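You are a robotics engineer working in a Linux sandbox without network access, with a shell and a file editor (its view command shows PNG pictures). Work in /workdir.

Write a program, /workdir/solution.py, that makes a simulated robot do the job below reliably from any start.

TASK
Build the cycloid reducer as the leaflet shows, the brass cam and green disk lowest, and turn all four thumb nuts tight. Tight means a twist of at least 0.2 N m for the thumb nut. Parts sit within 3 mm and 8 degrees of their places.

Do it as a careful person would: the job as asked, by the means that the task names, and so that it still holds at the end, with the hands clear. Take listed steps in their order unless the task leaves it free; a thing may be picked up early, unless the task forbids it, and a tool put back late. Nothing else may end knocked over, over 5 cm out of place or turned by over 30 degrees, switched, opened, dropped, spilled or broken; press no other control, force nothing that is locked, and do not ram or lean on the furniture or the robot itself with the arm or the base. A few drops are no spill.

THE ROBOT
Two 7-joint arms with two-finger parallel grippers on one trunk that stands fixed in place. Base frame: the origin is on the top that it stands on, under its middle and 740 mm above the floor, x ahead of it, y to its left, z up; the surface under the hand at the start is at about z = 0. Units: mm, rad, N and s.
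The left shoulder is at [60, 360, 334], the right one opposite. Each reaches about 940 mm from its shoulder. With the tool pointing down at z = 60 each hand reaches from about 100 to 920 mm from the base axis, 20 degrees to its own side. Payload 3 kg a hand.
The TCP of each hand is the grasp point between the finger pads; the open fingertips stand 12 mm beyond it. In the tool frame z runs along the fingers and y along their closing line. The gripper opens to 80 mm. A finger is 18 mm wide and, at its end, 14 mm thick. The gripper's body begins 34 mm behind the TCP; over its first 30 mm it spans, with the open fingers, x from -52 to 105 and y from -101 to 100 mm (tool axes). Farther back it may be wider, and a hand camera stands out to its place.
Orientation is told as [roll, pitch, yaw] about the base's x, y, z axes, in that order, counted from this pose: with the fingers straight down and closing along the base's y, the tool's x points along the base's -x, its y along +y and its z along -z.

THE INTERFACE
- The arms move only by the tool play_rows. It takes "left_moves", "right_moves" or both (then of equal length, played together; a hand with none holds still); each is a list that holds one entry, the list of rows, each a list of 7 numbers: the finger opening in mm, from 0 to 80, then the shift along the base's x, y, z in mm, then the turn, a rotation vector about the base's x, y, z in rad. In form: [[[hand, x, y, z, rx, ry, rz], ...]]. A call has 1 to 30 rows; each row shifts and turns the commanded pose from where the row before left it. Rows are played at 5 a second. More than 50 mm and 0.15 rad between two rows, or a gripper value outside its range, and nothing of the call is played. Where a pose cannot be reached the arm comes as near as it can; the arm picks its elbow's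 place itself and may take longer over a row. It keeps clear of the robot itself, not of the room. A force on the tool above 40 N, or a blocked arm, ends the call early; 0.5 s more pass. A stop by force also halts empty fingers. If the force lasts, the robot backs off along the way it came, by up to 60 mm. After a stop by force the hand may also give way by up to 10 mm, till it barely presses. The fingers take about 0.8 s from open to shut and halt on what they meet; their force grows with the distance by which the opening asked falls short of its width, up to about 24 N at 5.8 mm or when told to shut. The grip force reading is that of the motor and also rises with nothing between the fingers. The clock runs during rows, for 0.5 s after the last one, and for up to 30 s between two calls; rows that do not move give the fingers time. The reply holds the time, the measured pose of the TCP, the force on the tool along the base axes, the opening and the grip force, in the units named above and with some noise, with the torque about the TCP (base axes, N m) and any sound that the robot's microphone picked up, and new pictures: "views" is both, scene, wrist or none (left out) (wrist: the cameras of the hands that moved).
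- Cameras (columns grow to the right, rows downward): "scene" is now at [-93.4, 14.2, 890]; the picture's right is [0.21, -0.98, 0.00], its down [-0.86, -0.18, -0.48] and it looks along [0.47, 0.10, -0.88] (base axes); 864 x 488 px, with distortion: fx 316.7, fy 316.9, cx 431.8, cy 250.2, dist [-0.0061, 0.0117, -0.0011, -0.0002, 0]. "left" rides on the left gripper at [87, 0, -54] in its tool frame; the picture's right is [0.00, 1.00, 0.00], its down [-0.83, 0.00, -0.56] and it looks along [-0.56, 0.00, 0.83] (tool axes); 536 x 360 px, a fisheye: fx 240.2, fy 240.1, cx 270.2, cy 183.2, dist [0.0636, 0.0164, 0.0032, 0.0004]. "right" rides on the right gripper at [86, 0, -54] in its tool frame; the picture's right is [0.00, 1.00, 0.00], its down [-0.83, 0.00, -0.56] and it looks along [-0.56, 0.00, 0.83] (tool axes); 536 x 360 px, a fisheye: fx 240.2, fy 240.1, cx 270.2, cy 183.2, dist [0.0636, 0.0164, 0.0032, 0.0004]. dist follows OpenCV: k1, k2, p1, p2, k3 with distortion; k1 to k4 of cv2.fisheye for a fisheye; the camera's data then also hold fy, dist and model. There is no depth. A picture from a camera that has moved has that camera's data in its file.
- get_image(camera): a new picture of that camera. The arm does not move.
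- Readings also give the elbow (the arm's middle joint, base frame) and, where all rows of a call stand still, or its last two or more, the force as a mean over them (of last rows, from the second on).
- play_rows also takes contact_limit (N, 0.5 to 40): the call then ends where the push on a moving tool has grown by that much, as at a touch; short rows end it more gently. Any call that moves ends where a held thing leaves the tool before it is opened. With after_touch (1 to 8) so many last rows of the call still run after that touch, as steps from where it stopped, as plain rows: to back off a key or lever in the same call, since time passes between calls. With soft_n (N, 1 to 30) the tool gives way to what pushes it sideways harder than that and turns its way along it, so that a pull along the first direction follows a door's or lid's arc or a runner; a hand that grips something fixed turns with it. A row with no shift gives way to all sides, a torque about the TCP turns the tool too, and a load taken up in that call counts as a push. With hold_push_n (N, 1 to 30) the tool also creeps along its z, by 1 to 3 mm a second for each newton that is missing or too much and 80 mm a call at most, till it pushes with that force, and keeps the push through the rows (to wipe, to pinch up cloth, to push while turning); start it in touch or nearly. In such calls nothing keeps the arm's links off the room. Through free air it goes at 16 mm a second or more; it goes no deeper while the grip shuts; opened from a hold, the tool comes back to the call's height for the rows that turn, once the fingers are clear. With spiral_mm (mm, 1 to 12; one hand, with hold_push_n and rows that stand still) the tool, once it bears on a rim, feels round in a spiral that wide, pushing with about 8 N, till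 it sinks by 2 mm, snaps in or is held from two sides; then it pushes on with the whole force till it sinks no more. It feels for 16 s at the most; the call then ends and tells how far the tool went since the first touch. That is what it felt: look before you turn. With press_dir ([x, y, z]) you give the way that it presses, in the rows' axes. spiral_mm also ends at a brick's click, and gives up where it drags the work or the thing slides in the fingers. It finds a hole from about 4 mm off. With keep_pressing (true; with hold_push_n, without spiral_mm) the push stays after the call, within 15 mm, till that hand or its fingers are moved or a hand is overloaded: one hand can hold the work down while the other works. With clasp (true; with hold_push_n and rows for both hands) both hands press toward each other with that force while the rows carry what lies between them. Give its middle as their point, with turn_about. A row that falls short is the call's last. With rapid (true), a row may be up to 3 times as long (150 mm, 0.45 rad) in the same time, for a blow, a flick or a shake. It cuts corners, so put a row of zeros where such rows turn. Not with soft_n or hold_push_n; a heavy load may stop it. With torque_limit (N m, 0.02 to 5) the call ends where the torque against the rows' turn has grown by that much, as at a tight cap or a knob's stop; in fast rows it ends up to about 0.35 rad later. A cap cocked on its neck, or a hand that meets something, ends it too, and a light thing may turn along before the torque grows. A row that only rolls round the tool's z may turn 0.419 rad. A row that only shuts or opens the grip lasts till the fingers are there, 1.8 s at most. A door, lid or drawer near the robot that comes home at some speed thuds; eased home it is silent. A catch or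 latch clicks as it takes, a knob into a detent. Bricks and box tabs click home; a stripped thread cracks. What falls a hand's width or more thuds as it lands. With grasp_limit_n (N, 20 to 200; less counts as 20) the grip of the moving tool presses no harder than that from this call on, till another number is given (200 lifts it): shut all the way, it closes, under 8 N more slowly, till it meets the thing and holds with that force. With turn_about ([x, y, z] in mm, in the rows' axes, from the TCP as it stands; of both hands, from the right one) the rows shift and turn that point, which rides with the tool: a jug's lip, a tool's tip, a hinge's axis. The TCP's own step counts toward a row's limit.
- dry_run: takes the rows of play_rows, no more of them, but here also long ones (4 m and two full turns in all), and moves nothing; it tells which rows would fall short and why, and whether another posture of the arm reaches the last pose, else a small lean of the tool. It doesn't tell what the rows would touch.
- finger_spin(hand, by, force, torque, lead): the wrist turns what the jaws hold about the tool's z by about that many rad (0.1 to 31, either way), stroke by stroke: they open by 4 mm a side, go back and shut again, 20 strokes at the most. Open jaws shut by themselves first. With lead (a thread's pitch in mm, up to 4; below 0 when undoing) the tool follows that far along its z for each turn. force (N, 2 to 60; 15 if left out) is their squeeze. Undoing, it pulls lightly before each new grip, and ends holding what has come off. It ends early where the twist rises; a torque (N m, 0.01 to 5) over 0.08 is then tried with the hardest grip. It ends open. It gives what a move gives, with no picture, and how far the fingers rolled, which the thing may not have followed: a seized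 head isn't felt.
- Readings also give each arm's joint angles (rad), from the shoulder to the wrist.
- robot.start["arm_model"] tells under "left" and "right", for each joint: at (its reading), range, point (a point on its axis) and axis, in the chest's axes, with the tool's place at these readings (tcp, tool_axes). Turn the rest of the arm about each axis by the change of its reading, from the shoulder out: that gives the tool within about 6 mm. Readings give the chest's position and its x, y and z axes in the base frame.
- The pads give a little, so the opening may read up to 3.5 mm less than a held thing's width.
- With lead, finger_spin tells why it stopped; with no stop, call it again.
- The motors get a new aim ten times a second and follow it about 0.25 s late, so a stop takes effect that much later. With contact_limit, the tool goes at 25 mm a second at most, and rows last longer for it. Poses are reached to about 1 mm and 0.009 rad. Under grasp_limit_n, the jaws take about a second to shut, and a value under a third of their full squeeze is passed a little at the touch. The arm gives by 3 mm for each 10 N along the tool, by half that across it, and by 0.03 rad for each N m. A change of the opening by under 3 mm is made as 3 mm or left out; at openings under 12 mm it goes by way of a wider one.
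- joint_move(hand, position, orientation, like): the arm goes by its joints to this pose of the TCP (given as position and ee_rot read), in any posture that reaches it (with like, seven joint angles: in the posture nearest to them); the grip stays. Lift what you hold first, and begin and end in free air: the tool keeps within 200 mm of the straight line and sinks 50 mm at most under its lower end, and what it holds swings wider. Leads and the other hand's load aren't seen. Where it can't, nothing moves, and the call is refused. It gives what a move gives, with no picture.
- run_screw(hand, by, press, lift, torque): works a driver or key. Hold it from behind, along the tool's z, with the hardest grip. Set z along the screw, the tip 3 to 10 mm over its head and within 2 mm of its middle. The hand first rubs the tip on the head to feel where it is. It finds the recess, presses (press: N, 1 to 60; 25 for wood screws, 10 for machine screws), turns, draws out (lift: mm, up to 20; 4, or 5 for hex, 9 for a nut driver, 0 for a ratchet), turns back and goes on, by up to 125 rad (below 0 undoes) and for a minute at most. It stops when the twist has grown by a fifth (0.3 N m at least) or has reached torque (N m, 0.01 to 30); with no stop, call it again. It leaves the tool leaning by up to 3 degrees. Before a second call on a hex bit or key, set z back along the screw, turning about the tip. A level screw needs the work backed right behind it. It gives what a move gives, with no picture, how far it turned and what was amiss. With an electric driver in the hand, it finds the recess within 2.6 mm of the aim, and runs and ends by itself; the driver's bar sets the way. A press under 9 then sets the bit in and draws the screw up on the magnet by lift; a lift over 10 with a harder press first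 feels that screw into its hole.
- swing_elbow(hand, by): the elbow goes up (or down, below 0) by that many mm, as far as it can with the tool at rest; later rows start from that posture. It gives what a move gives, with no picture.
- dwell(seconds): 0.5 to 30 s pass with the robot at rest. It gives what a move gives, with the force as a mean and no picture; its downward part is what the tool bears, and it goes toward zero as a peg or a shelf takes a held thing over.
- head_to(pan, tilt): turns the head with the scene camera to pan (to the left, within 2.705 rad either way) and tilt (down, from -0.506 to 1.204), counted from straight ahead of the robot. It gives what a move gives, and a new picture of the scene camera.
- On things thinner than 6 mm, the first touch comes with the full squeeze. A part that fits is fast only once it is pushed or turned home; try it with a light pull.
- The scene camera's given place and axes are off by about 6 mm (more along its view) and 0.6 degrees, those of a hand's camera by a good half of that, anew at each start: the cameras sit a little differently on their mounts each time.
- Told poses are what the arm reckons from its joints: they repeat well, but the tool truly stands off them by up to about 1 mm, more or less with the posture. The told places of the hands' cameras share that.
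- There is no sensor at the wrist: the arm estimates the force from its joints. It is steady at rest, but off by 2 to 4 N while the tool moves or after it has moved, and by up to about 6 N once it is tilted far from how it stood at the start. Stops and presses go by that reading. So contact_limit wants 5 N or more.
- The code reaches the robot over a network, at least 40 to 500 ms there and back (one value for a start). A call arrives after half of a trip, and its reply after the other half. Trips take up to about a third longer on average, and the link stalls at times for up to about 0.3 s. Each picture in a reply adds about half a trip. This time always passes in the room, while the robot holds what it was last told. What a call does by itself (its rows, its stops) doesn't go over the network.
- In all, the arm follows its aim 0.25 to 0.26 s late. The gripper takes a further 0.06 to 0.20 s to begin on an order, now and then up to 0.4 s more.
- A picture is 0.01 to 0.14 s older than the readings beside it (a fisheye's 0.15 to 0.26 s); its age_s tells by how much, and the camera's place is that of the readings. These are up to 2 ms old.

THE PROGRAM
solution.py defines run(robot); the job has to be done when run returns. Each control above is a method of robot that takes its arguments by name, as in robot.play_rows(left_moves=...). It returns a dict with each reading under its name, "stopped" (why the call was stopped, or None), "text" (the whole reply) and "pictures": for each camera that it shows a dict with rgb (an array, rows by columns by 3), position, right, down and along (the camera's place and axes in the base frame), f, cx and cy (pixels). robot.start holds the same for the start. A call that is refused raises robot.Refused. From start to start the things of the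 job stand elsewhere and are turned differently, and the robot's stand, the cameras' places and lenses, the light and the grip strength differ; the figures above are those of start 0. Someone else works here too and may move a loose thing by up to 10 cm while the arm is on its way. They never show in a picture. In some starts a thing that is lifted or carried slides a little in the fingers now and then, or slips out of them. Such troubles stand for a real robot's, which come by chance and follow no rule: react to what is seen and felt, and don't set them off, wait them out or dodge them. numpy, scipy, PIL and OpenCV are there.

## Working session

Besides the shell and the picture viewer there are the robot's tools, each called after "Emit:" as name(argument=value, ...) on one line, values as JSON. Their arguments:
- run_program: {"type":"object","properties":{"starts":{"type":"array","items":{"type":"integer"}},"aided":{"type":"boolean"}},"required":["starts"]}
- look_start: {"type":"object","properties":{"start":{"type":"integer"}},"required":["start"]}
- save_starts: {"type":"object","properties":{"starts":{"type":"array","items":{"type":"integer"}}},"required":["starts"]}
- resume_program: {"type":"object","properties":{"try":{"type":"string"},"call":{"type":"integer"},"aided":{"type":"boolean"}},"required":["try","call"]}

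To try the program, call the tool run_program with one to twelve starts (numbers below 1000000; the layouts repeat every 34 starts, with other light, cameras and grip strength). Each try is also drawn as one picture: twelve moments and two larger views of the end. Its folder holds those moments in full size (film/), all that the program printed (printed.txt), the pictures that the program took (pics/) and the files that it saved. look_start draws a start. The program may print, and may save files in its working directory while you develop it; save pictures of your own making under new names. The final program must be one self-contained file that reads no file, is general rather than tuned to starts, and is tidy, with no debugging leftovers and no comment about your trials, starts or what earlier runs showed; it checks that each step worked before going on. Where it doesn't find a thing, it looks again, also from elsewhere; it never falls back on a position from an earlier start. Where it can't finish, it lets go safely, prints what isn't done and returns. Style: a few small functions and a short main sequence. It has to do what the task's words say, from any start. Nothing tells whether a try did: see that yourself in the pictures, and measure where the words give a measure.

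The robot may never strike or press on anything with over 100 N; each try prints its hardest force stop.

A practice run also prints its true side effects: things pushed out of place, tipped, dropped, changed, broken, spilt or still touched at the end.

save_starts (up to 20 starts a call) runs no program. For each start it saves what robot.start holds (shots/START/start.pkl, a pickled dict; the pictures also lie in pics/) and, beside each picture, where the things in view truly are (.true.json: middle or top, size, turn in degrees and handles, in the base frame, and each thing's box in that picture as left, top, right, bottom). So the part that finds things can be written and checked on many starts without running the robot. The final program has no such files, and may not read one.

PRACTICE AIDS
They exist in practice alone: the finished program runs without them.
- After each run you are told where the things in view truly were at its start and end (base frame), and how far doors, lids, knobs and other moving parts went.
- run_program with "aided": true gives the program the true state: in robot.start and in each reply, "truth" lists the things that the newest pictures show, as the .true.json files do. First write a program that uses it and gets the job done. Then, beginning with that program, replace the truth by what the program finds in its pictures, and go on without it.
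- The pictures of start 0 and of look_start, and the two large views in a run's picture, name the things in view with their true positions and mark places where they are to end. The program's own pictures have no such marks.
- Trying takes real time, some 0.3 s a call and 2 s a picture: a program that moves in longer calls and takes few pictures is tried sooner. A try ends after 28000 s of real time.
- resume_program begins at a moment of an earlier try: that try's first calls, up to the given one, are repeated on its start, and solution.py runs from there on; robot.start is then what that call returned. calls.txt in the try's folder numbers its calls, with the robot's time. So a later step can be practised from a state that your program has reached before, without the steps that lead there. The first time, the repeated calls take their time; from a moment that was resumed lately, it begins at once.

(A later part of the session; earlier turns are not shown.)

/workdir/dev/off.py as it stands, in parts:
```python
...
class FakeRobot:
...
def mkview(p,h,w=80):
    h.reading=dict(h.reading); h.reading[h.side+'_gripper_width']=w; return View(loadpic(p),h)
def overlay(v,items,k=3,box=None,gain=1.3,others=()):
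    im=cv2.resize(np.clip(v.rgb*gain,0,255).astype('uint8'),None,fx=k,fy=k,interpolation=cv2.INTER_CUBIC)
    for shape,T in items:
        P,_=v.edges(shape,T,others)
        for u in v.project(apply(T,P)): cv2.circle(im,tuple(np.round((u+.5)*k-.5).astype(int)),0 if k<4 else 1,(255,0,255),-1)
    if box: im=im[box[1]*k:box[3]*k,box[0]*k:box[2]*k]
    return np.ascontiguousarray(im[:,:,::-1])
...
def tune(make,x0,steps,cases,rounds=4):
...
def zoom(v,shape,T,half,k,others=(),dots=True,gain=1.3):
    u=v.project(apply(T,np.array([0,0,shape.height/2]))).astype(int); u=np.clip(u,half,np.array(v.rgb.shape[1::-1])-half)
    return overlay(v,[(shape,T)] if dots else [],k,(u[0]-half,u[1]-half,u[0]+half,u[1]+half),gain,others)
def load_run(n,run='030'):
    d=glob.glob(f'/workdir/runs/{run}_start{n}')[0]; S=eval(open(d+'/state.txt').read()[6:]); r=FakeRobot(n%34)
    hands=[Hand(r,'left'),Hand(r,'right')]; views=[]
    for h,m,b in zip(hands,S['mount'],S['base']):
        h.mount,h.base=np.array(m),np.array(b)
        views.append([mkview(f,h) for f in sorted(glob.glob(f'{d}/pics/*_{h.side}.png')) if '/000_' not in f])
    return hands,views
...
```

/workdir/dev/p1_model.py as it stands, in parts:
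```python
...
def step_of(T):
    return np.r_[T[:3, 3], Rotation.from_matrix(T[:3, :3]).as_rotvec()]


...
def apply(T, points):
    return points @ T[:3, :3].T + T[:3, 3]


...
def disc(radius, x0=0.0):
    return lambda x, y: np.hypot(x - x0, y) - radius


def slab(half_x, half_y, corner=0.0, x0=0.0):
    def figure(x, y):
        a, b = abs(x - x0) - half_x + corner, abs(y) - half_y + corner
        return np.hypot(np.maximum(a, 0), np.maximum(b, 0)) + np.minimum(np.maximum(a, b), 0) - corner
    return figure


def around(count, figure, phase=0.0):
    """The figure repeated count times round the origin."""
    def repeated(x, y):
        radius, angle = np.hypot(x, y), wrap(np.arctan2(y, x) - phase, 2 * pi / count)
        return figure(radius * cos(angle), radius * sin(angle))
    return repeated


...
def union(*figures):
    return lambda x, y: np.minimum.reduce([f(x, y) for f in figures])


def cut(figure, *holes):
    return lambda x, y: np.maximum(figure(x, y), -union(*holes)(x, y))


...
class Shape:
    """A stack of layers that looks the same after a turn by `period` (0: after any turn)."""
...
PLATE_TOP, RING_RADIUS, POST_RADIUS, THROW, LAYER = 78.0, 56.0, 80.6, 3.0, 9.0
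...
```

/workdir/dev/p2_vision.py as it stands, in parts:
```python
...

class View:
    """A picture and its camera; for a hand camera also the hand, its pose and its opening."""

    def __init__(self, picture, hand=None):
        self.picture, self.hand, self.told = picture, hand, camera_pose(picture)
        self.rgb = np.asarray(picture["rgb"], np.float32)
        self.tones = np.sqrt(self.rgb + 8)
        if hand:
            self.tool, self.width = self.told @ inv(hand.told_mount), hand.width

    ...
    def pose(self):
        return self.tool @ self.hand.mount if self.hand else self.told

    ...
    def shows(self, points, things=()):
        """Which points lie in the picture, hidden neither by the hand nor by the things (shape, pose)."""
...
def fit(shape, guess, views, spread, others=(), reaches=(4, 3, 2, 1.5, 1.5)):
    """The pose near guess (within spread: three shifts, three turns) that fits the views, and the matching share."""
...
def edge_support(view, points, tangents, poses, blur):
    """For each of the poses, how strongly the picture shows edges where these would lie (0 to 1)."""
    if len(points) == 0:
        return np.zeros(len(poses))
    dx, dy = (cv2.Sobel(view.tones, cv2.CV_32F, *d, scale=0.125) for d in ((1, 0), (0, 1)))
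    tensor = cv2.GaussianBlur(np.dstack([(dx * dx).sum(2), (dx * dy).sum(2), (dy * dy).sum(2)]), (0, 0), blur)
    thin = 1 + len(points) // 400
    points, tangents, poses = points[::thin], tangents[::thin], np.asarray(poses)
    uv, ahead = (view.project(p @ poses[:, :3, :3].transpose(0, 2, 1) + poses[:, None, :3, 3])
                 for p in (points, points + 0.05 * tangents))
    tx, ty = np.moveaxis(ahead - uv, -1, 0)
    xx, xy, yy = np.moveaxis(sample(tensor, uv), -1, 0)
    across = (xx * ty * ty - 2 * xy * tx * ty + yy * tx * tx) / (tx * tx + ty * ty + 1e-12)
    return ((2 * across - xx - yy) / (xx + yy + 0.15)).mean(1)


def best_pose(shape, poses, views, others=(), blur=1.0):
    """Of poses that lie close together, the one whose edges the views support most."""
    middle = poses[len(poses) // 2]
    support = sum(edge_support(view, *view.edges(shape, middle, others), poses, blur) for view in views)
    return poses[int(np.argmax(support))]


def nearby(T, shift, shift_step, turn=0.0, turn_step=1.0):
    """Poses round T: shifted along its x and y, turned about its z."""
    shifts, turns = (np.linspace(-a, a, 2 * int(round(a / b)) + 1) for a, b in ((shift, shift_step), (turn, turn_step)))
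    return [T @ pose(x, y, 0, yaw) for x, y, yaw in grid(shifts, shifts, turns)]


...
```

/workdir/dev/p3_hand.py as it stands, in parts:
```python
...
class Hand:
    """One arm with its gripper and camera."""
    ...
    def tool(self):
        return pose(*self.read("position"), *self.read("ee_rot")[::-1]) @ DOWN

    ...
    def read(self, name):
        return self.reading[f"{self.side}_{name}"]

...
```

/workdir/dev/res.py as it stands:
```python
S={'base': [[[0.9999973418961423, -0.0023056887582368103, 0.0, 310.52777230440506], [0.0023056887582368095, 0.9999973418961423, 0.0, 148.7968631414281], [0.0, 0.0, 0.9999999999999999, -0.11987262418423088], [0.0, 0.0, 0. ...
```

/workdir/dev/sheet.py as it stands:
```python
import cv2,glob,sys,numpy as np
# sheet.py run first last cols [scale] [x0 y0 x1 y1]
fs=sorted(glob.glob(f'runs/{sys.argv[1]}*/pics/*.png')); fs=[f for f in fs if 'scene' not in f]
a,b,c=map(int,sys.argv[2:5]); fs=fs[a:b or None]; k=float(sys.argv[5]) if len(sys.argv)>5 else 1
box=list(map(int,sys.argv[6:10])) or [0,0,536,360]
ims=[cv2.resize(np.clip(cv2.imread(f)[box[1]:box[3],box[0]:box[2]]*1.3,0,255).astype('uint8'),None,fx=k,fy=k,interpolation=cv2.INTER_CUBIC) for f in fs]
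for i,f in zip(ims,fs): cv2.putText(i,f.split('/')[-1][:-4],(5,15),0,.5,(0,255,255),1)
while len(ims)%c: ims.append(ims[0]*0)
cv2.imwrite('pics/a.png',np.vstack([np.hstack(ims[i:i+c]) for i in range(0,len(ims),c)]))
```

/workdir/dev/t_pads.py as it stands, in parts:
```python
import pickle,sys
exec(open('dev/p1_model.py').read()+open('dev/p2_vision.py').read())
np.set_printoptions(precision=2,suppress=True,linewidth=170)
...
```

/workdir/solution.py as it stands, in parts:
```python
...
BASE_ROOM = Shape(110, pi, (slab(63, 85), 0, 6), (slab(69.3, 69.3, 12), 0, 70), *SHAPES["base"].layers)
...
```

View /workdir/pics/a.png

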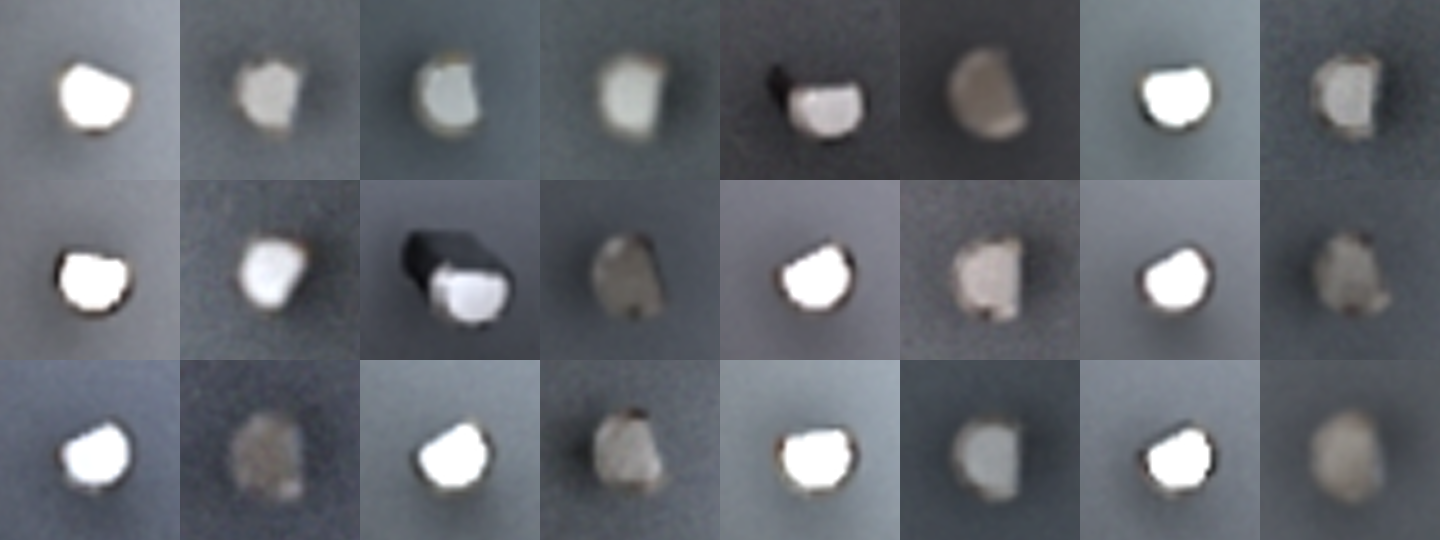

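```bash
cd /workdir/dev
python3 - <<'EOF'
s=open('p2_vision.py').read()
s=s.replace('''    dx, dy = (cv2.Sobel(view.tones, cv2.CV_32F, *d, scale=0.125) for d in ((1, 0), (0, 1)))
    tensor = cv2.GaussianBlur(np.dstack([(dx * dx).sum(2), (dx * dy).sum(2), (dy * dy).sum(2)]), (0, 0), blur)
''','''    tensor = cv2.GaussianBlur(view.slopes, (0, 0), blur)
''')
s=s.replace('''class View:''','''def slope_products(tones):
    """The products xx, xy and yy of the image's slopes, summed over the colours."""
    dx, dy = (cv2.Sobel(tones, cv2.CV_32F, *d, scale=0.125) for d in ((1, 0), (0, 1)))
    return cv2.merge([cv2.transform(a * b, np.ones((1, 3))) for a, b in ((dx, dx), (dx, dy), (dy, dy))])


class View:''').replace('''        if hand:
            self.tool''','''        self.slopes = slope_products(self.tones)
        if hand:
            self.tool''')
open('p2_vision.py','w').write(s)
EOF
cat > t_rack.py <<'EOF'
from off import *
def mk(hx,hy,z,px,py,pr,pz):
    pegs=lambda x,y:np.hypot(abs(abs(x)-px)-px/2,abs(y)-py)-pr
    return Shape(112,pi,(slab(hx,hy),0,z),(pegs,z,pz))
hands,(a,b)=load_run(24); T=pose(280,-120,0,pi/2); sh=mk(98,49,6,47,24,3,16)
vs=[v for v in a+b if v.shows(apply(T,sh.surface),[(BASE_ROOM,hands[0].base)]).mean()>.6]; print(len(vs))
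T=best_pose(sh,nearby(T,10,1),vs); T,q=fit(sh,T,vs,(5,5,.01,.001,.001,.05)); print(step_of(T),q)
x,Ts=tune(mk,(98,49,6,47,24,3,16),(.5,.5,1,.5,.5,.3,1),[(v,T,(1,1,.01,.001,.001,.01),[(BASE_ROOM,hands[0].base)]) for v in vs],3)
cv2.imwrite('../pics/a.png',np.hstack([zoom(v,mk(*x),T,110,3) for v,T in list(zip(vs,Ts))[:3]]))
EOF
time python3 t_rack.py; ls ../runs/023_start0/pics/*.png | xargs -n1 basename | tr '\n' ' '; python3 sheet.py 023 1 400 6 0.6 2>&1 | tail -1; cp ../pics/a.png ../pics/b.png; python3 t_rack.py >/dev/null
```

```text
9
[ 279.18 -107.88    0.      0.      0.      1.57] 0.4415079673532841
[97.   49.33  4.67 48.   25.    2.4  14.  ] 1.165
[97.4  49.53  4.67 47.4  25.2   2.04 12.8 ] 1.259
[97.76 49.65  4.43 47.04 24.96  1.82 12.08] 1.325
307_right.png 310_right.png 312_right.png 314_right.png 317_right.png 320_right.png 323_right.png 325_right.png 328_right.png 335_left.png 337_left.png 340_left.png 343_left.png 346_left.png 348_left.png 350_left.png 353_left.png 358_left.png 360_left.png 362_left.png 365_left.png 368_left.png 370_left.png 372_left.png 374_left.png 378_left.png 382_right.png 384_right.png ValueError: need at least one array to concatenate
real	0m10.890s
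user	0m10.694s
sys	0m0.463s
```

View /workdir/pics/a.png

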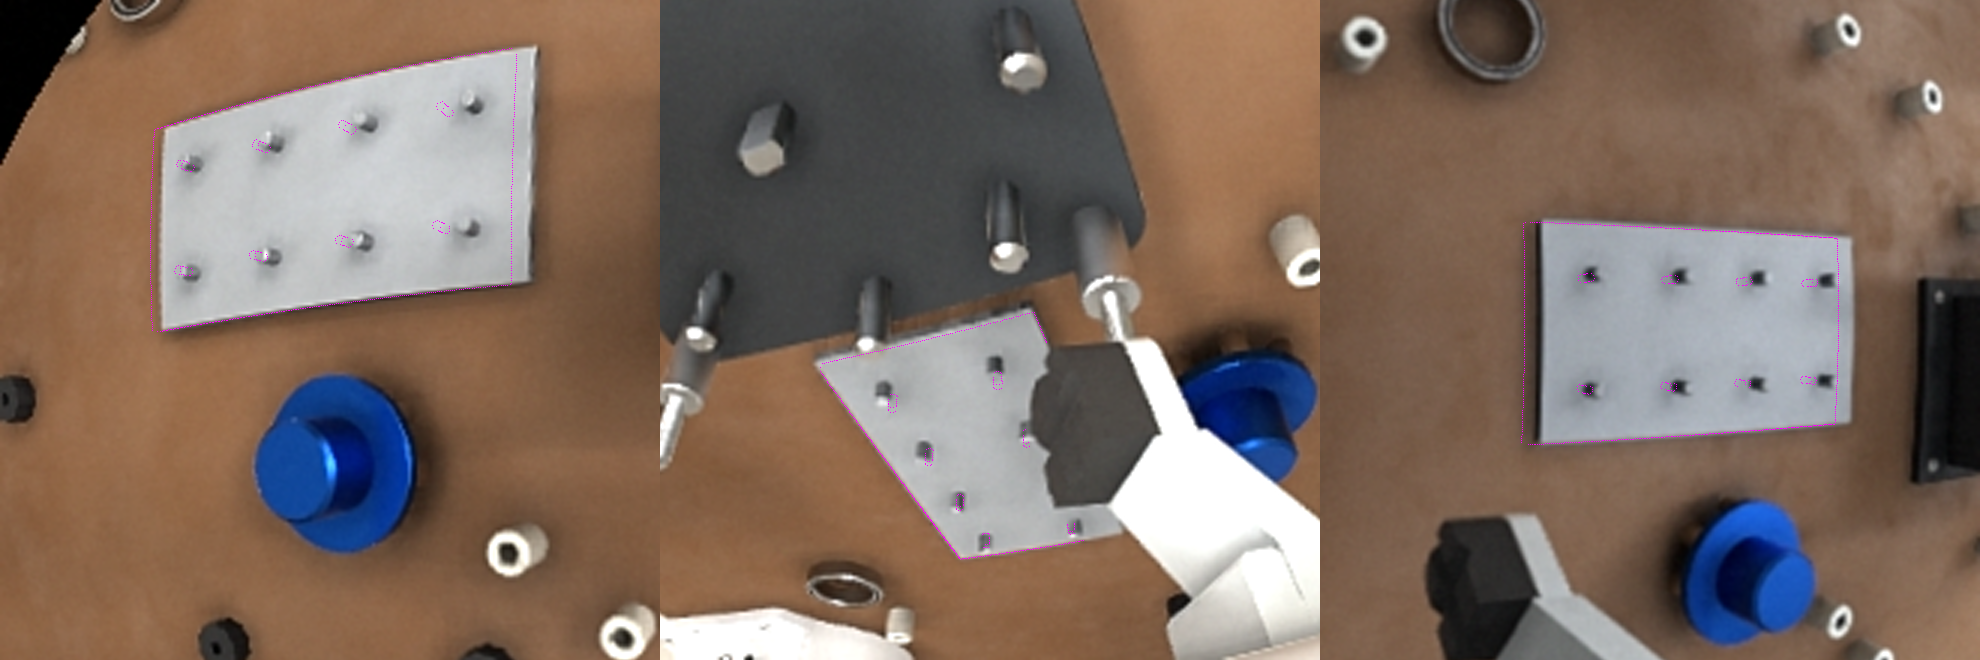

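View /workdir/pics/b.png

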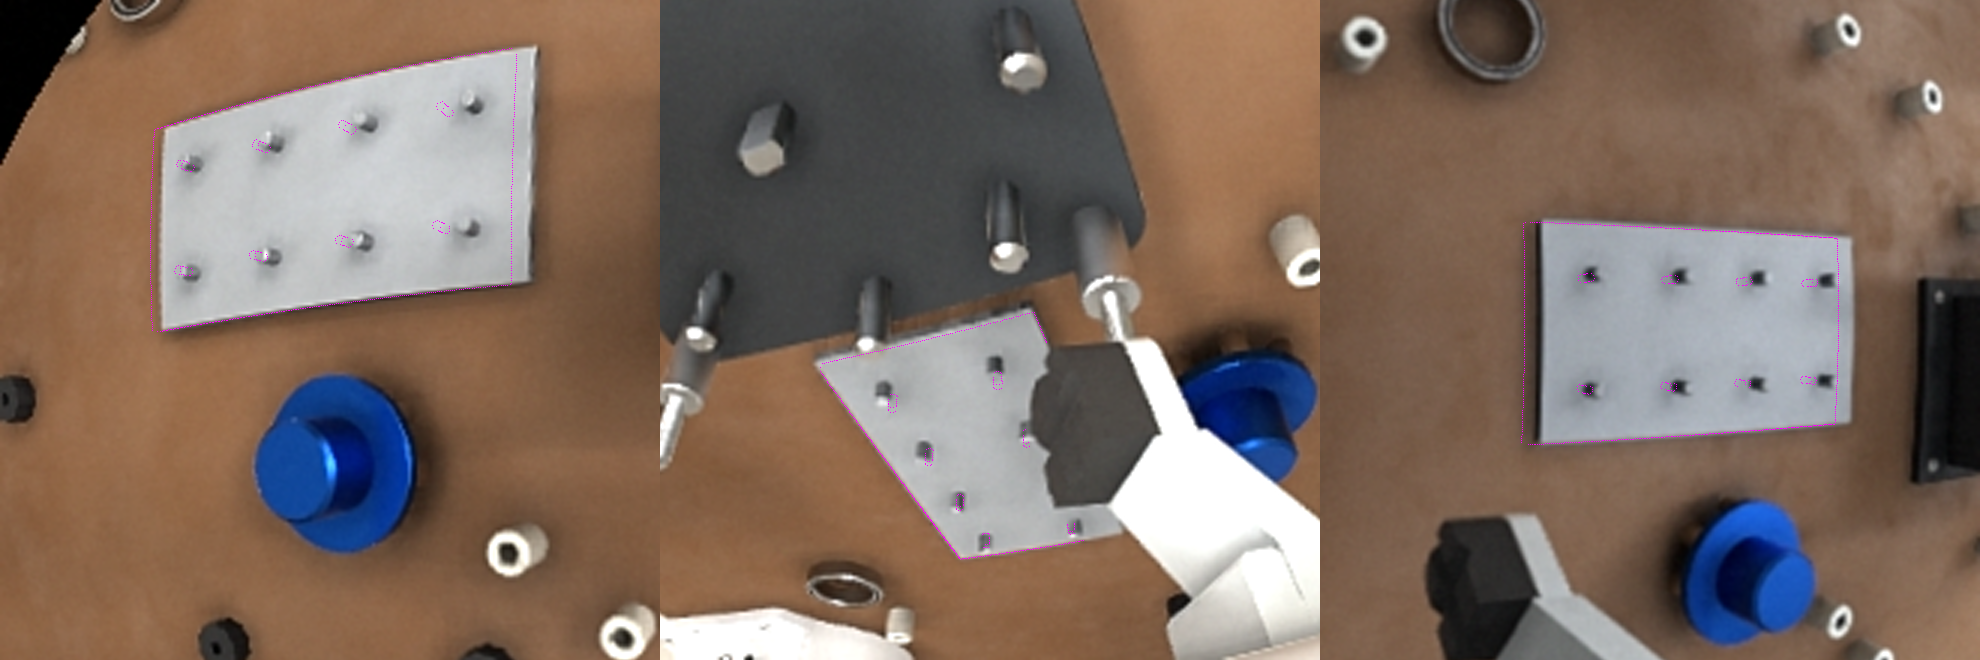

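```bash
cd /workdir/dev; sed -i 's/pose(280,-120,0,pi\/2)/pose(280,-100,0,pi\/2)/; s/mk(98,49,6,47,24,3,16)/mk(98,50,6,48,25,3.5,16)/; s/(98,49,6,47,24,3,16)/(98,50,6,48,25,3.5,16)/' t_rack.py; python3 t_rack.py; python3 - <<'EOF'
import cv2,glob,numpy as np
f=[f'/workdir/runs/023_start0/pics/{n}_left.png' for n in (335,337,340,343,346,353,358,360,365,368,370,378)]
ims=[cv2.imread(x)[60:360,90:450] for x in f]
cv2.imwrite('/workdir/pics/a.png',np.vstack([np.hstack(ims[i:i+4]) for i in range(0,12,4)]))
EOF
cat ../runs/023_start0/printed.txt | cut -c1-150 | grep -v "^    [a-z]* pos" | tail -32
```

```text
10
[279.23 -98.99   0.    -0.     0.     1.57] 0.6722502049900433
[98.33 49.67  6.   49.   26.    2.9  14.  ] 1.511
[98.53 49.47  5.6  49.6  26.2   2.54 12.8 ] 1.587
[98.65 49.47  5.6  49.6  25.84  2.54 12.08] 1.618
    in hand 0.57 [ 0.08 -0.    0.01  0.   -0.14  0.02]
    base 0.68 [-1.24 -0.04  0.03  0.01  0.11  0.18]
    err [ 0.67 -0.12  0.2   0.11  0.2  -0.13]
    short [ 0.57 -0.22  1.    0.11  0.2  -0.25]
    SEATED 0.73 [ 1.78  0.34 -2.33  1.5   0.62  0.02]
    TRUTH ball bearing [311.0, 148.0, 108.0] -101.0 0 [102.0, 114.0]
cover left [ 419.    356.      0.     -0.     -0.   -168.01] plan 0 cost 3.5 pitch 0
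    found 0.76 0.68 [ 1.01  0.14  0.03 -0.01  0.04 -0.23]
    3 views 0.69 [-0.39 -0.09  0.08  0.01  0.04  0.11]
    in hand 0.8 vs plan [-1.43 -0.24  1.62 -0.12  0.75  0.17] vs seen [-1.18 -0.15  0.64  0.06  0.38  0.08]
    in hand 0.81 [-0.06 -0.02  0.04  0.16 -0.02  0.08]
    base 0.85 [ 0.01 -0.3   0.34  0.06 -0.01  0.  ]
    err [ 0.29  0.73 -0.81 -0.14 -0.32  0.11]
    short [-0.35  0.99 21.06  0.15 -0.15  0.11]
    short [-0.09  2.38 -0.12 -0.36 -0.44  0.23] moved [  0.3   1.5 -20.7] 7.2 s
    SEATED 0.71 [-1.   -0.1   0.76  0.22  0.43  0.06]
    TRUTH spider cover [310.0, 151.0, 107.0] -180.0 0 [103.0, 111.0]
nut right [404. -70.   0.   0.   0.   0.] plan 0 cost 0.3 pitch 0
    found 0.09 0.04 [ 4.08 -1.81  0.   -0.    0.   -0.  ]
Traceback (most recent call last):
  File "solution.py", line 762, in run
    h=nut(0,P(404,-70))
  File "solution.py", line 745, in nut
    held=pick(h,'nut',E,held); B,held=hover(h,'nut',held,goal,17); h.look()
  File "solution.py", line 677, in pick
    if q2<.4: raise Failed('moved')
              ^^^^^^^^^^^^^^^^^^^^^
<run_path>.Failed: moved
```

View /workdir/pics/a.png

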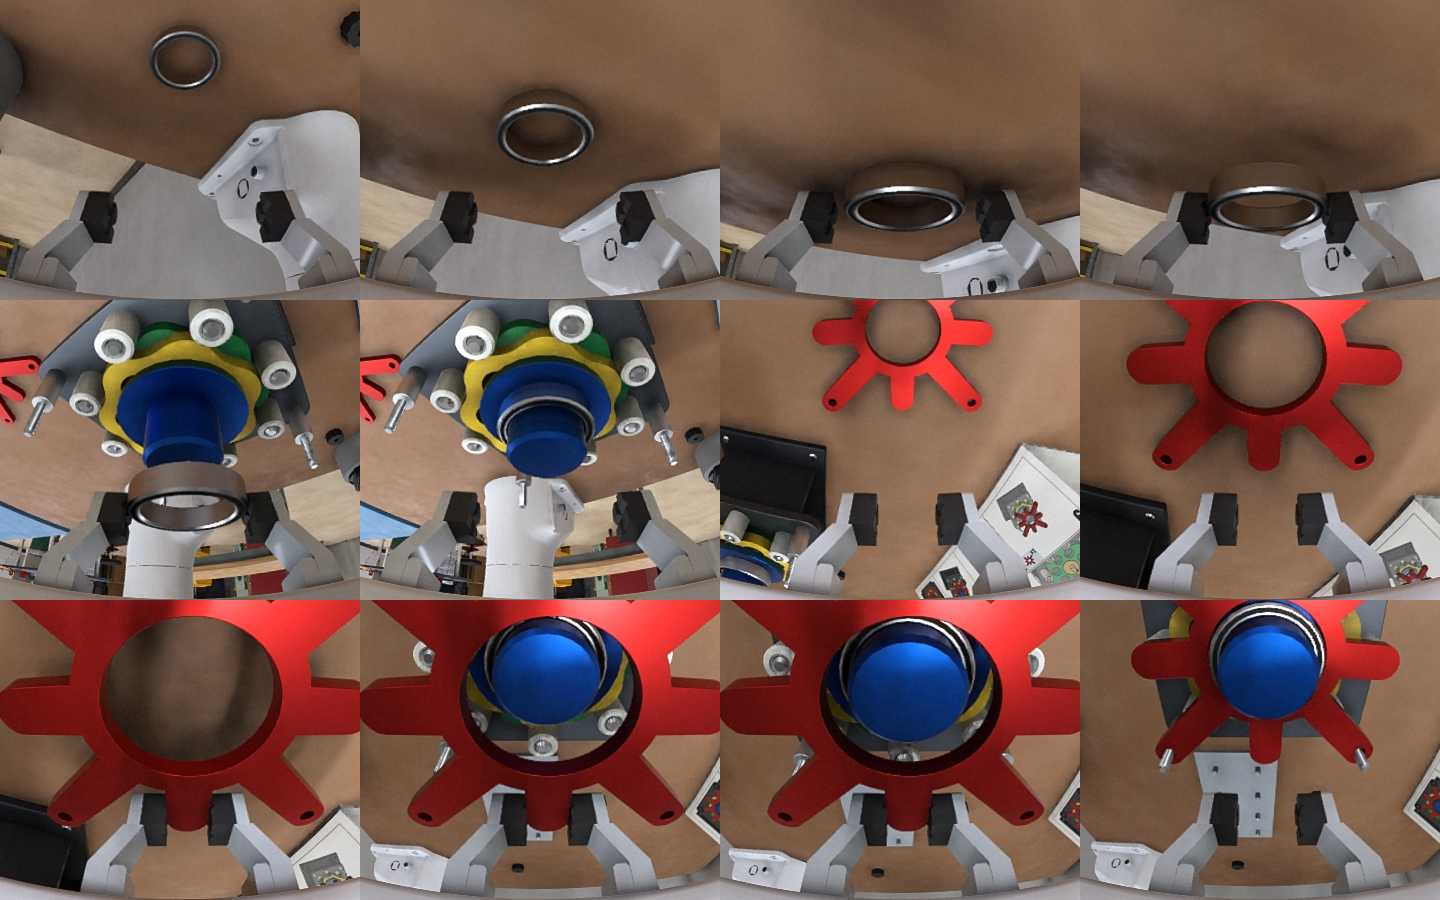

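```bash
cd /workdir/dev; cat > t_bc.py <<'EOF'
from off import *
exec(open('res.py').read()); r=FakeRobot(0); h=Hand(r,'left'); h.mount=np.array(S['mount'][0])
P='/workdir/runs/023_start0/pics/%d_left.png'
def mkb(ro,ri,a,b,z,c): return Shape(26,0,(cut(disc(ro),disc(a)),0,z,c),(cut(disc(b),disc(ri)),0,z,c),(cut(disc(a+.1),disc(b-.1)),z-.6,z-.5))
def mkb(ro,ri,a,b,z,c): return Shape(26,0,(cut(disc(ro),disc(ri)),0,z-.1),(cut(disc(a),disc(b)),z-.1,z))
vs=[mkview(P%n,h,65) for n in (335,337,340)]
sh=mkb(26,20,24,22,12,.4); T=pose(91,-165); T=best_pose(sh,nearby(T,4,.5),vs); T,q=fit(sh,T,vs,(5,5,.05,.001,.001,.001)); print(step_of(T),q)
x,Ts=tune(mkb,(26,20,24,22,12,.4),(.15,.15,.2,.2,.2,0),[(v,T,(1,1,.1,.001,.001,.001),()) for v in vs],4)
print([fit(mkb(*x),T,[v],(1,1,.1,.001,.001,.001))[1] for v in vs])
ims=[zoom(v,mkb(*x),T,70,4) for v,T in zip(vs,Ts)]
def mkc(R,ri,s,sw,l,lw,hole,z): return Shape(90,pi/2,(cut(union(disc(R),around(4,slab(s,sw,sw-.01)),around(4,slab(l,lw,lw-.01),pi/4)),disc(ri),around(4,disc(hole,POST_RADIUS),pi/4)),0,z))
vs=[mkview(P%n,h,26) for n in (358,360,362)]; x0=(35,26.2,64.5,8.5,89.1,8.5,3.5,8)
T,q=fit(mkc(*x0),pose(420,356,0,np.radians(-168)),vs,(5,5,.05,.001,.001,.1)); print(step_of(T),q)
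x,Ts=tune(mkc,x0,(.5,.2,.5,.2,.4,.2,.15,.2),[(v,T,(1,1,.1,.002,.002,.01),()) for v in vs],4)
print([fit(mkc(*x),T,[v],(1,1,.1,.001,.001,.001))[1] for v in vs])
im=overlay(vs[2],[(mkc(*x),Ts[2])],4,(58,40,478,300))
cv2.imwrite('../pics/a.png',np.vstack([np.hstack(ims),im]))
EOF
time python3 t_bc.py
```

```text
[  90.48 -166.9    -0.04   -0.      0.      0.  ] 0.6684155299055614
[25.7  19.7  24.13 22.   11.87  0.4 ] 1.437
[25.58 19.7  24.21 22.   11.79  0.4 ] 1.444
[25.65 19.63 24.26 22.05 11.74  0.4 ] 1.449
[25.72 19.61 24.26 22.11 11.65  0.4 ] 1.45
[np.float64(0.8183254344391785), np.float64(0.7073552425665102), np.float64(0.6105769230769231)]
[419.31 355.51   0.03   0.     0.    -2.93] 0.6500334896182184
[35.33 26.47 64.17  8.63 89.1   8.77  3.5   7.87] 1.525
[35.53 26.47 64.17  8.79 88.78  8.77  3.5   7.79] 1.593
[35.65 26.51 64.17  8.79 88.78  8.77  3.43  7.69] 1.606
[35.65 26.51 64.24  8.76 88.78  8.85  3.49  7.63] 1.613
[np.float64(0.9494949494949495), np.float64(0.9803719008264463), np.float64(0.9656607700312175)]
real	0m30.636s
user	0m28.396s
sys	0m2.409s
```

View /workdir/pics/a.png

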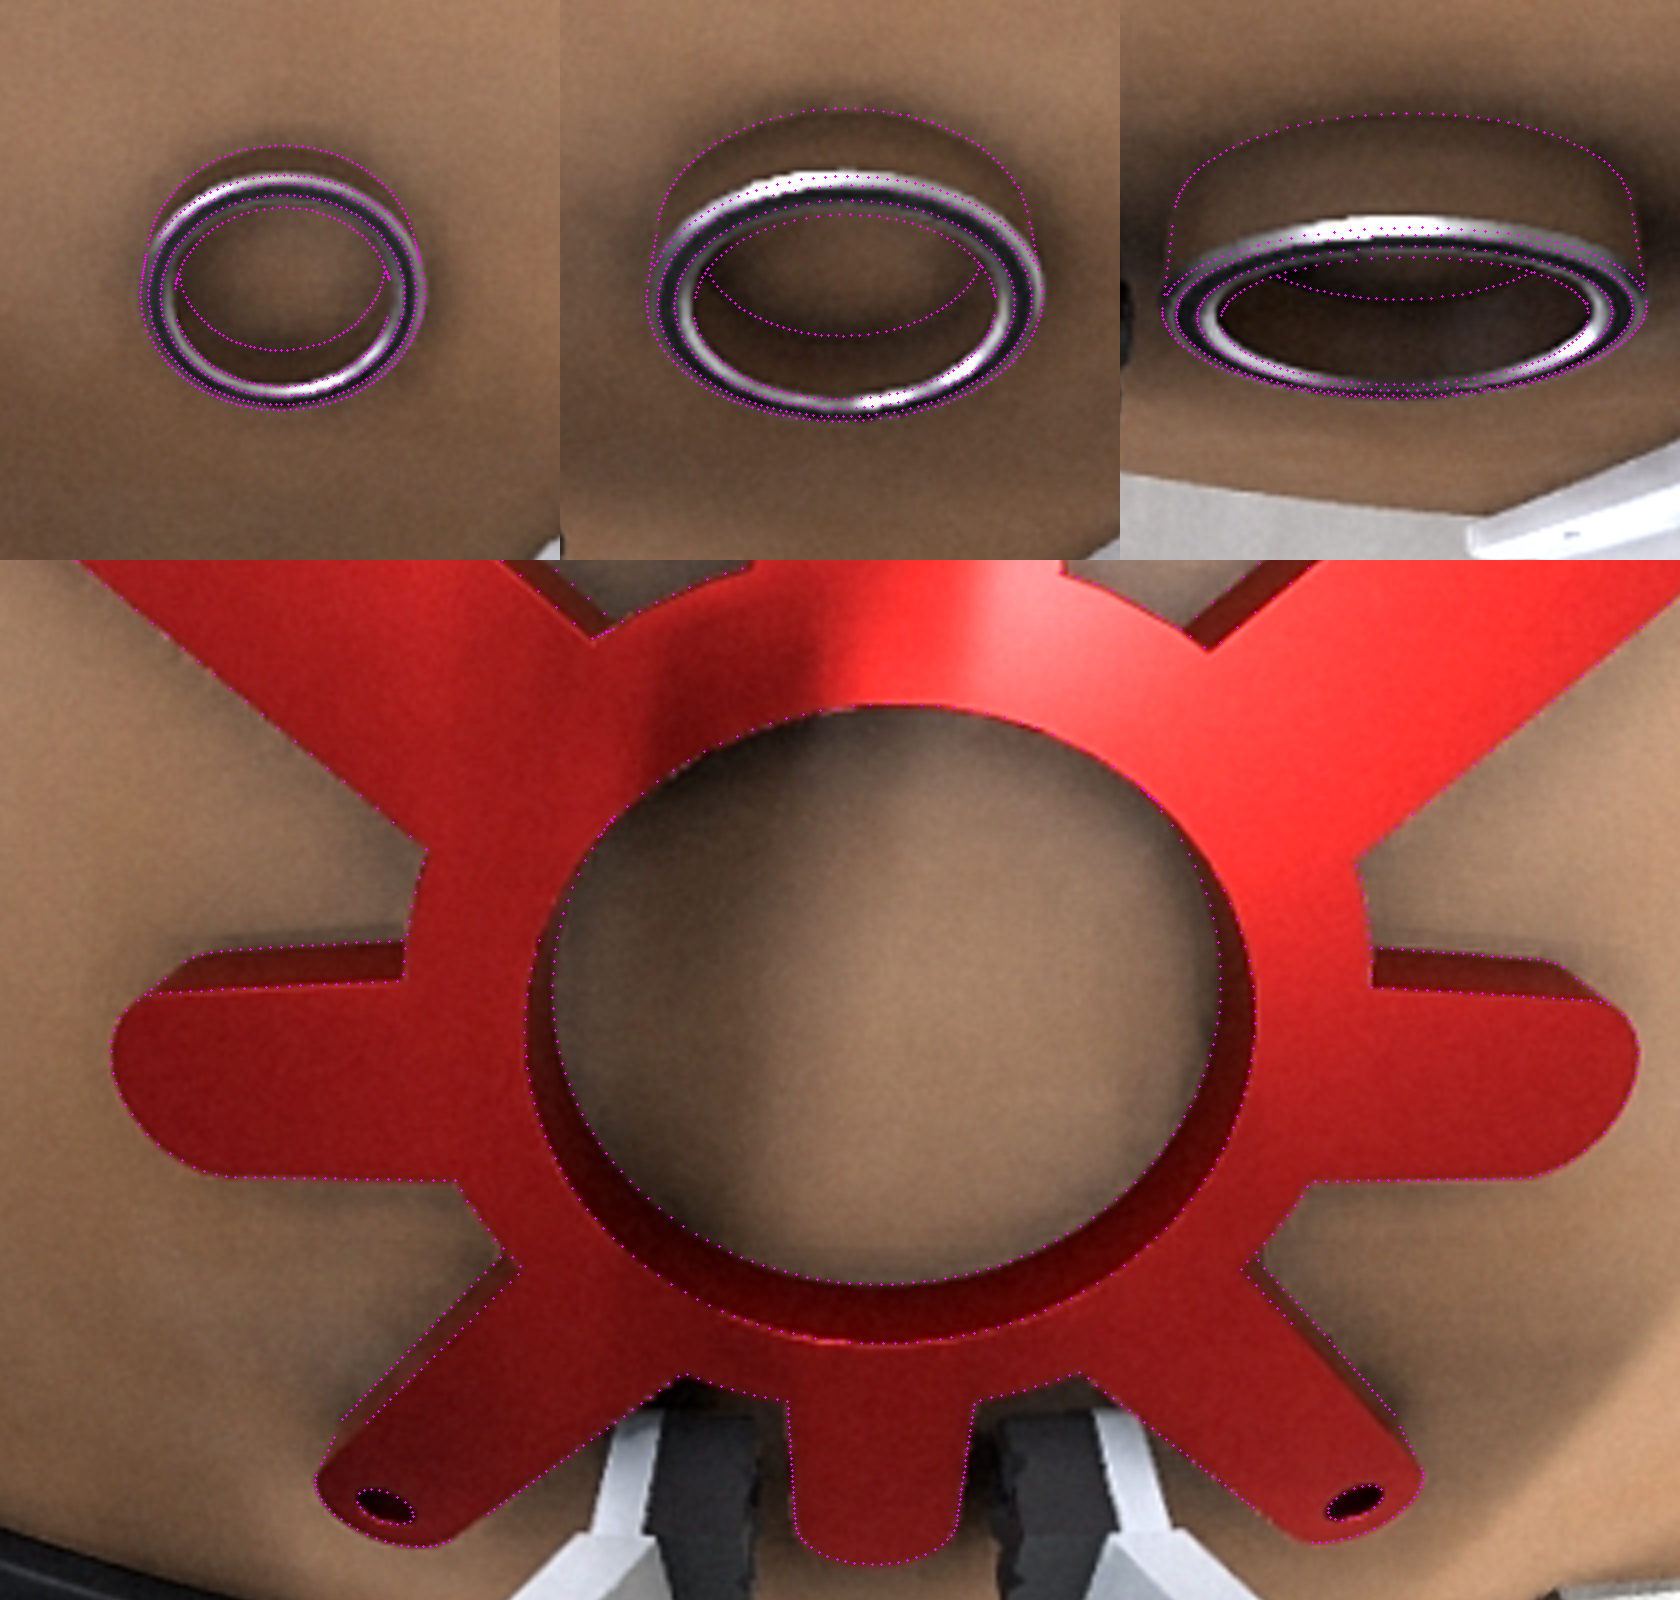

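```bash
cd /workdir/dev; cat > t_bc2.py <<'EOF'
from off import *
exec(open('res.py').read()); r=FakeRobot(0); h=Hand(r,'left'); h.mount=np.array(S['mount'][0])
P='/workdir/runs/023_start0/pics/%d_left.png'
def mkb(ro,ri,z,c,c2): return Shape(26,0,(cut(disc(ro),disc(ri)),0,z,c,c2))
vs=[mkview(P%n,h,65) for n in (335,337,340)]; x0=(26,20,12,1.6,1.)
sh=mkb(*x0); T=pose(91,-165); T=best_pose(sh,nearby(T,4,.5),vs); T,q=fit(sh,T,vs,(5,5,.05,.001,.001,.001)); print(step_of(T),q)
x,Ts=tune(mkb,x0,(.15,.15,.2,.2,.4),[(v,T,(1,1,.1,.001,.001,.001),()) for v in vs],4)
print([(step_of(A)[:3],round(q,2)) for v in vs for A,q in [fit(mkb(*x),T,[v],(1,1,.1,.001,.001,.001))]])
held=inv(vs[2].tool)@T
for n in (343,346):
    v=mkview(P%n,h,52); A,q=fit(mkb(*x),v.tool@held,[v],(1,1,1,.02,.02,.001)); print(step_of(inv(v.tool@held)@A),q)
EOF
time python3 t_bc2.py; sed -n 1,12p ../runs/028_start0/printed.txt | cut -c1-200; grep -h "fall short" -r ../runs/*/printed.txt | head -3 | cut -c1-400; grep -h "stopped" -r ../runs/*/printed.txt | cut -c1-260 | sed 's/.*stopped/stopped/' | sed 's/[0-9.]\+/N/g' | sort | uniq -c | sort -rn | head -20
```

```text
[  90.08 -167.19   -0.03   -0.      0.      0.  ] 0.781769436997319
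[25.8  20.3  12.    1.47  0.2 ] 1.539
[25.74 20.3  12.    1.39 -0.12] 1.588
[25.67 20.34 11.95  1.39 -0.02] 1.602
[25.67 20.38 11.95  1.36 -0.02] 1.605
113 -55 left []
113 -55 right [(0.9, -60, 250)]
113 -20 left []
113 -20 right []
113 15 left []
113 15 right []
113 50 left []
113 50 right []
113 80 left []
113 80 right []
125 -55 left []
125 -55 right [(0.9, -80, 255), (0.9, -60, 261), (0.9, -40, 259)]
left hand would fall short: row 1, 2 (row 1: joint 4 at its end (1 is at the shoulder); short by 61.0 mm and 0.0 rad; another posture of the arm reaches the last pose)
0 left 2.2 [526.59  -1.51  16.85  -0.1    0.19   0.16] 485 21 left hand would fall short: row 18, 19, 20, 21 (row 18: the arm would meet the other arm; short by 19.0 mm and 0.052 rad; no clear posture reaches the last pose from here; it does with the tool turned by [-0.192, -0.175, -0.07] rad about the base axes)
1 left 2.3 [526.41  -1.51  16.85  -0.29   0.22   0.12] 478 21 left hand would fall short: row 18, 19, 20, 21 (row 18: the arm would meet the other arm; short by 17.0 mm and 0.052 rad; no clear posture reaches the last pose from here; it does with the tool turned by [-0.209, -0.14, -0.07] rad about the base axes)
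      9 stopped in row N (left hand): the force on the tool changed 
      6 stopped', 'text', 't', 'chest position', 'chest axes', 'head pan, tilt', 'fingers rolled', 'strokes', 'truth', 'pictures']
      4 stopped: the twist at the wrist rose to the torque asked for ('nut N z N', [N])
      4 stopped in row N (right hand): the force on the tool passed its limit at N N (the readings are from after the stop); the commanded pose is now the measured one
      4 stopped in row N (right hand): it sank and bears again, or is held from two sides; the commanded pose is now the measured one
      4 stopped in row N (right hand): it sank and bears again, or i
      3 stopped in row N (right hand): the force on the tool changed
      3 stopped in row N (right hand): the arm was blocked (forearm on something outside); the commanded pose is now the measured one
      2 stopped: the twist at the wrist rose to the torque asked for ('nut -N z N', [N])
      2 stopped in row N (left hand): it sank and bears again, or is held from two sides; the commanded pose is now the measured one
      2 stopped in row N (left hand): it sank and bears again, or is
      1 stopped in row N (right hand): the force on the tool passed its limit at N N (the readings are from after the stop); the commanded pose is now the measured one t angles: [-N, -N, -N, N, -N
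      1 stopped in row N (right hand): the force on the tool passed its limit at N N (the readings are from after the stop); the commanded pose is now the measured one oint angles: [N, -N, -N, N, -N
      1 stopped in row N (right hand): the force on the tool passed its limit at N N (the readings are from after the stop); the commanded pose is now the measured one es: [-N, -N, N, N, N, N, -N
      1 stopped in row N (right hand): the force on the tool passed its limit at N N (the readings are from after the stop); the commanded pose is
      1 stopped in row N (right hand): the force on the tool passed 
      1 stopped in row N (right hand): the force on the tool change
      1 stopped in row N (left hand): the held thing left the tool; the commanded pose is now the measured one
      1 stopped in row N (left hand): the force on the tool changed by as much as was asked; the commanded pose now lies on the row's line, as far along as the tool got
      1 stopped in row N (left hand): the force on the tool changedTraceback (most recent call last):
  File "/workdir/dev/t_bc2.py", line 8, in <module>
    print([(step_of(A)[:3],round(q,2)) for v in vs for A,q in [fit(mkb(*x),T,[v],(1,1,.1,.001,.001,.001))]])
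                                                               ~~~^^^^^^^^^^^^^^^^^^^^^^^^^^^^^^^^^^^^^^^
  File "<string>", line 363, in fit
  File "<string>", line 317, in edges
  File "<string>", line 166, in edges
TypeError: can't multiply sequence by non-int of type 'numpy.bool'

real	0m1.433s
user	0m1.563s
sys	0m0.060s
```

```bash
cd /workdir; grep -hE "spiral pos|lowered pos|down pos" runs/02[1-7]*/printed.txt runs/017*/printed.txt | sed 's/.* w [0-9.]* //' | sed 's/[0-9.]\+/N/g' | sort | uniq -c | sort -rn | head; grep -hE "spin " runs/02[4-7]*/printed.txt | cut -c1-420 | head -8; cat runs/021*/printed.txt | cut -c1-150 | head -60
```

```text
     25 
      7 right hand): it sank and bears again, or is held from two sides; the com
      5 left hand): it sank and bears again, or is held from two sides; the comm
      3 left hand): the force on the tool changed by as much as was asked; the c
      2 right hand): the force on the tool changed by as much as was asked; the 
    spin 62.9 t: 721.9
    spin 61.7 t: 784.5
    spin 72.4 t: 857.8
    spin 71.2 t: 930.0
    spin 36.4 t: 967.4
    spin 70.8 t: 1039.2
brass cam left [202. 590.   0.   0.   0.  43.] plan 0 cost 7.7 pitch 0.5
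    found 0.93 0.92 [-0.85 -0.26 -0.01 -0.   -0.    0.75]
    down pos [201.7, 589.2, 17.1] rot [0.0, 0.497, 0.759] F [-0.2, -1.4, -0.5] w 43.5 
    3 views 0.92 [-0.08  0.14 -0.01 -0.   -0.   -0.9 ]
    shut pos [201.7, 589.1, 17.2] rot [0.0, 0.497, 0.759] F [-0.1, -1.4, -0.5] w 29.2 
    lifted pos [202.2, 589.2, 47.3] rot [0.0, 0.496, 0.761] F [0.2, -1.9, -1.3] w 29.2 
    in hand 0.93 vs plan [ 0.94 -0.07 -0.36  0.18  0.13 -0.47] vs seen [ 0.41 -0.4  -0.49  0.18 -0.04  0.17]
    in hand 0.92 [ 0.1  -0.03  0.13 -0.2  -0.81 -0.32]
    base 0.8 [ 0.11  0.18  0.08 -0.05 -0.06 -0.04]
    err [ 0.01 -0.26 -0.15 -0.17 -0.11 -0.32]
    lowered pos [310.2, 146.8, 95.2] rot [0.002, 0.51, -1.559] F [-0.4, 2.5, 1.2] w 29.2 
    short [-0.42  0.58 -0.35 -0.06 -0.01 -0.26]
    open pos [310.6, 145.7, 95.4] rot [0.002, 0.51, -1.559] F [0.2, -0.8, 1.0] w 40.5 
    SEATED 0.93 [ 0.17 -0.03 -0.55  0.14 -0.14  0.01]
    TRUTH brass cam [310.0, 147.0, 83.0] -90.0 0 [78.0, 87.0]
    TRUTH steel cam [478.0, 193.0, 5.0] 58.0 0 [0.0, 9.0]
green disk left [ 354.    548.      0.     -0.     -0.   -170.01] plan 0 cost 7.1 pitch 0
    found 0.85 0.84 [-1.05  0.07 -0.06 -0.03  0.01  0.5 ]
    down pos [367.1, 574.8, 17.1] rot [-0.002, -0.005, -0.494] F [-0.5, -1.3, 0.0] w 46.2 
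    3 views 0.75 [ 0.01  0.02 -0.12 -0.02  0.02 -0.01]
    shut pos [367.1, 574.8, 17.1] rot [-0.004, -0.005, -0.494] F [-0.6, -1.4, 0.0] w 35.4 
    lifted pos [367.2, 574.4, 46.7] rot [-0.004, -0.005, -0.494] F [-0.1, -0.8, -1.2] w 35.4 
    in hand 0.7 vs plan [-0.29 -0.19 -1.02  0.23 -0.06 -0.05] vs seen [-0.41  0.41 -0.58 -0.04 -0.11 -0.27]
    in hand 0.77 [-0.14  0.17  0.13 -0.1  -0.1   0.08]
    base 0.66 [-0.33 -0.66 -0.21 -0.06 -0.1   0.03]
    err [-0.27 -0.22 -0.25 -0.06  0.43 -0.04]
    lowered pos [323.6, 117.5, 116.4] rot [-0.004, -0.007, -2.691] F [-0.9, -1.0, -2.1] w 35.4 left hand): the force on the tool changed by as much as
    short [ 0.03  0.28  6.95 -0.06  0.43 -0.04]
    spiral pos [324.4, 118.0, 106.7] rot [-0.038, -0.009, -2.646] F [0.2, 1.2, 1.4] w 35.4 left hand): it sank and bears again, or is held from two si
    short [-0.71  0.65 -1.68  1.61  1.42  2.53] moved [ 0.8  0.4 -9.7] 11.4 s
    open pos [324.2, 117.9, 106.7] rot [-0.038, -0.009, -2.646] F [-0.6, -0.9, 0.3] w 42.5 
    SEATED 0.87 [ 0.13  0.02  0.12 -0.3  -0.05  2.17]
    TRUTH lobed disk [309.0, 145.0, 82.0] 66.0 0 [78.0, 87.0]
    TRUTH lobed disk [247.0, 388.0, 4.0] -9.0 0 [0.0, 9.0]
steel cam right [ 478.    193.      0.     -0.     -0.   -122.01] plan 0 cost 7.8 pitch 0.25
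    found 0.92 0.92 [-0.08  0.5  -0.01 -0.   -0.    1.68]
    down pos [477.9, 193.6, 16.8] rot [0.004, 0.251, 2.698] F [-0.3, 0.1, 2.0] w 43.2 
    3 views 0.93 [-0.08 -0.01 -0.01 -0.01 -0.    0.28]
    shut pos [477.8, 193.6, 16.9] rot [0.004, 0.251, 2.698] F [-0.6, 0.0, 2.3] w 28.9 
    lifted pos [477.7, 193.4, 47.2] rot [0.004, 0.251, 2.698] F [0.4, -0.3, -0.2] w 28.9 
    in hand 0.8 vs plan [-0.07  0.31 -0.73 -0.48 -0.03  0.76] vs seen [-0.27  0.4  -0.26 -0.39 -0.24  0.3 ]
    in hand 0.84 [ 0.26 -0.22 -0.19 -0.68 -0.54  0.34]
    base 0.81 [-0.2  -0.31  0.24 -0.07 -0.06  0.05]
    err [-0.05  0.29  0.93  0.15  0.07 -0.12]
    lowered pos [311.1, 153.0, 104.6] rot [-0.007, 0.271, 0.07] F [0.8, 0.2, -0.9] w 28.9 
    short [-0.15  0.19  0.53  0.15  0.07 -0.12]
    open pos [311.0, 152.9, 104.6] rot [-0.007, 0.271, 0.07] F [0.7, -0.4, -0.1] w 37.7 
    SEATED 0.86 [-0.15  0.78  0.88 -0.25 -0.43 -0.51]
    TRUTH brass cam [310.0, 147.0, 83.0] -89.0 0 [78.0, 87.0]
    TRUTH steel cam [310.0, 153.0, 92.0] -93.0 0 [87.0, 96.0]
yellow disk right [247. 388.   0.   0.   0.  -9.] plan 0 cost 8.6 pitch 0
    found 0.83 0.87 [-0.2  -1.65 -0.05 -0.03 -0.    0.26]
    down pos [234.0, 360.8, 17.6] rot [0.0, 0.003, 2.763] F [0.8, 0.7, -0.5] w 45.9 
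    3 views 0.74 [-0.    0.08 -0.09 -0.03  0.01  0.  ]
    shut pos [234.0, 360.7, 17.6] rot [0.0, 0.003, 2.763] F [0.6, 0.2, -0.4] w 35.7 
    lifted pos [234.0, 360.2, 47.2] rot [0.0, 0.003, 2.763] F [0.6, -0.9, -1.1] w 35.7 
    in hand 0.81 vs plan [-0.5   0.15 -1.41 -0.47 -0.05  0.2 ] vs seen [-0.77 -0.13 -0.67 -0.24 -0.05  0.1 ]
    in hand 0.78 [-0.03  0.21  0.1   0.1  -0.09 -0.17]
    base 0.75 [-0.25 -0.25 -0.09  0.03  0.08 -0.06]
    err [-0.6  -0.04 -0.04  0.29  0.11 -0.28]
```

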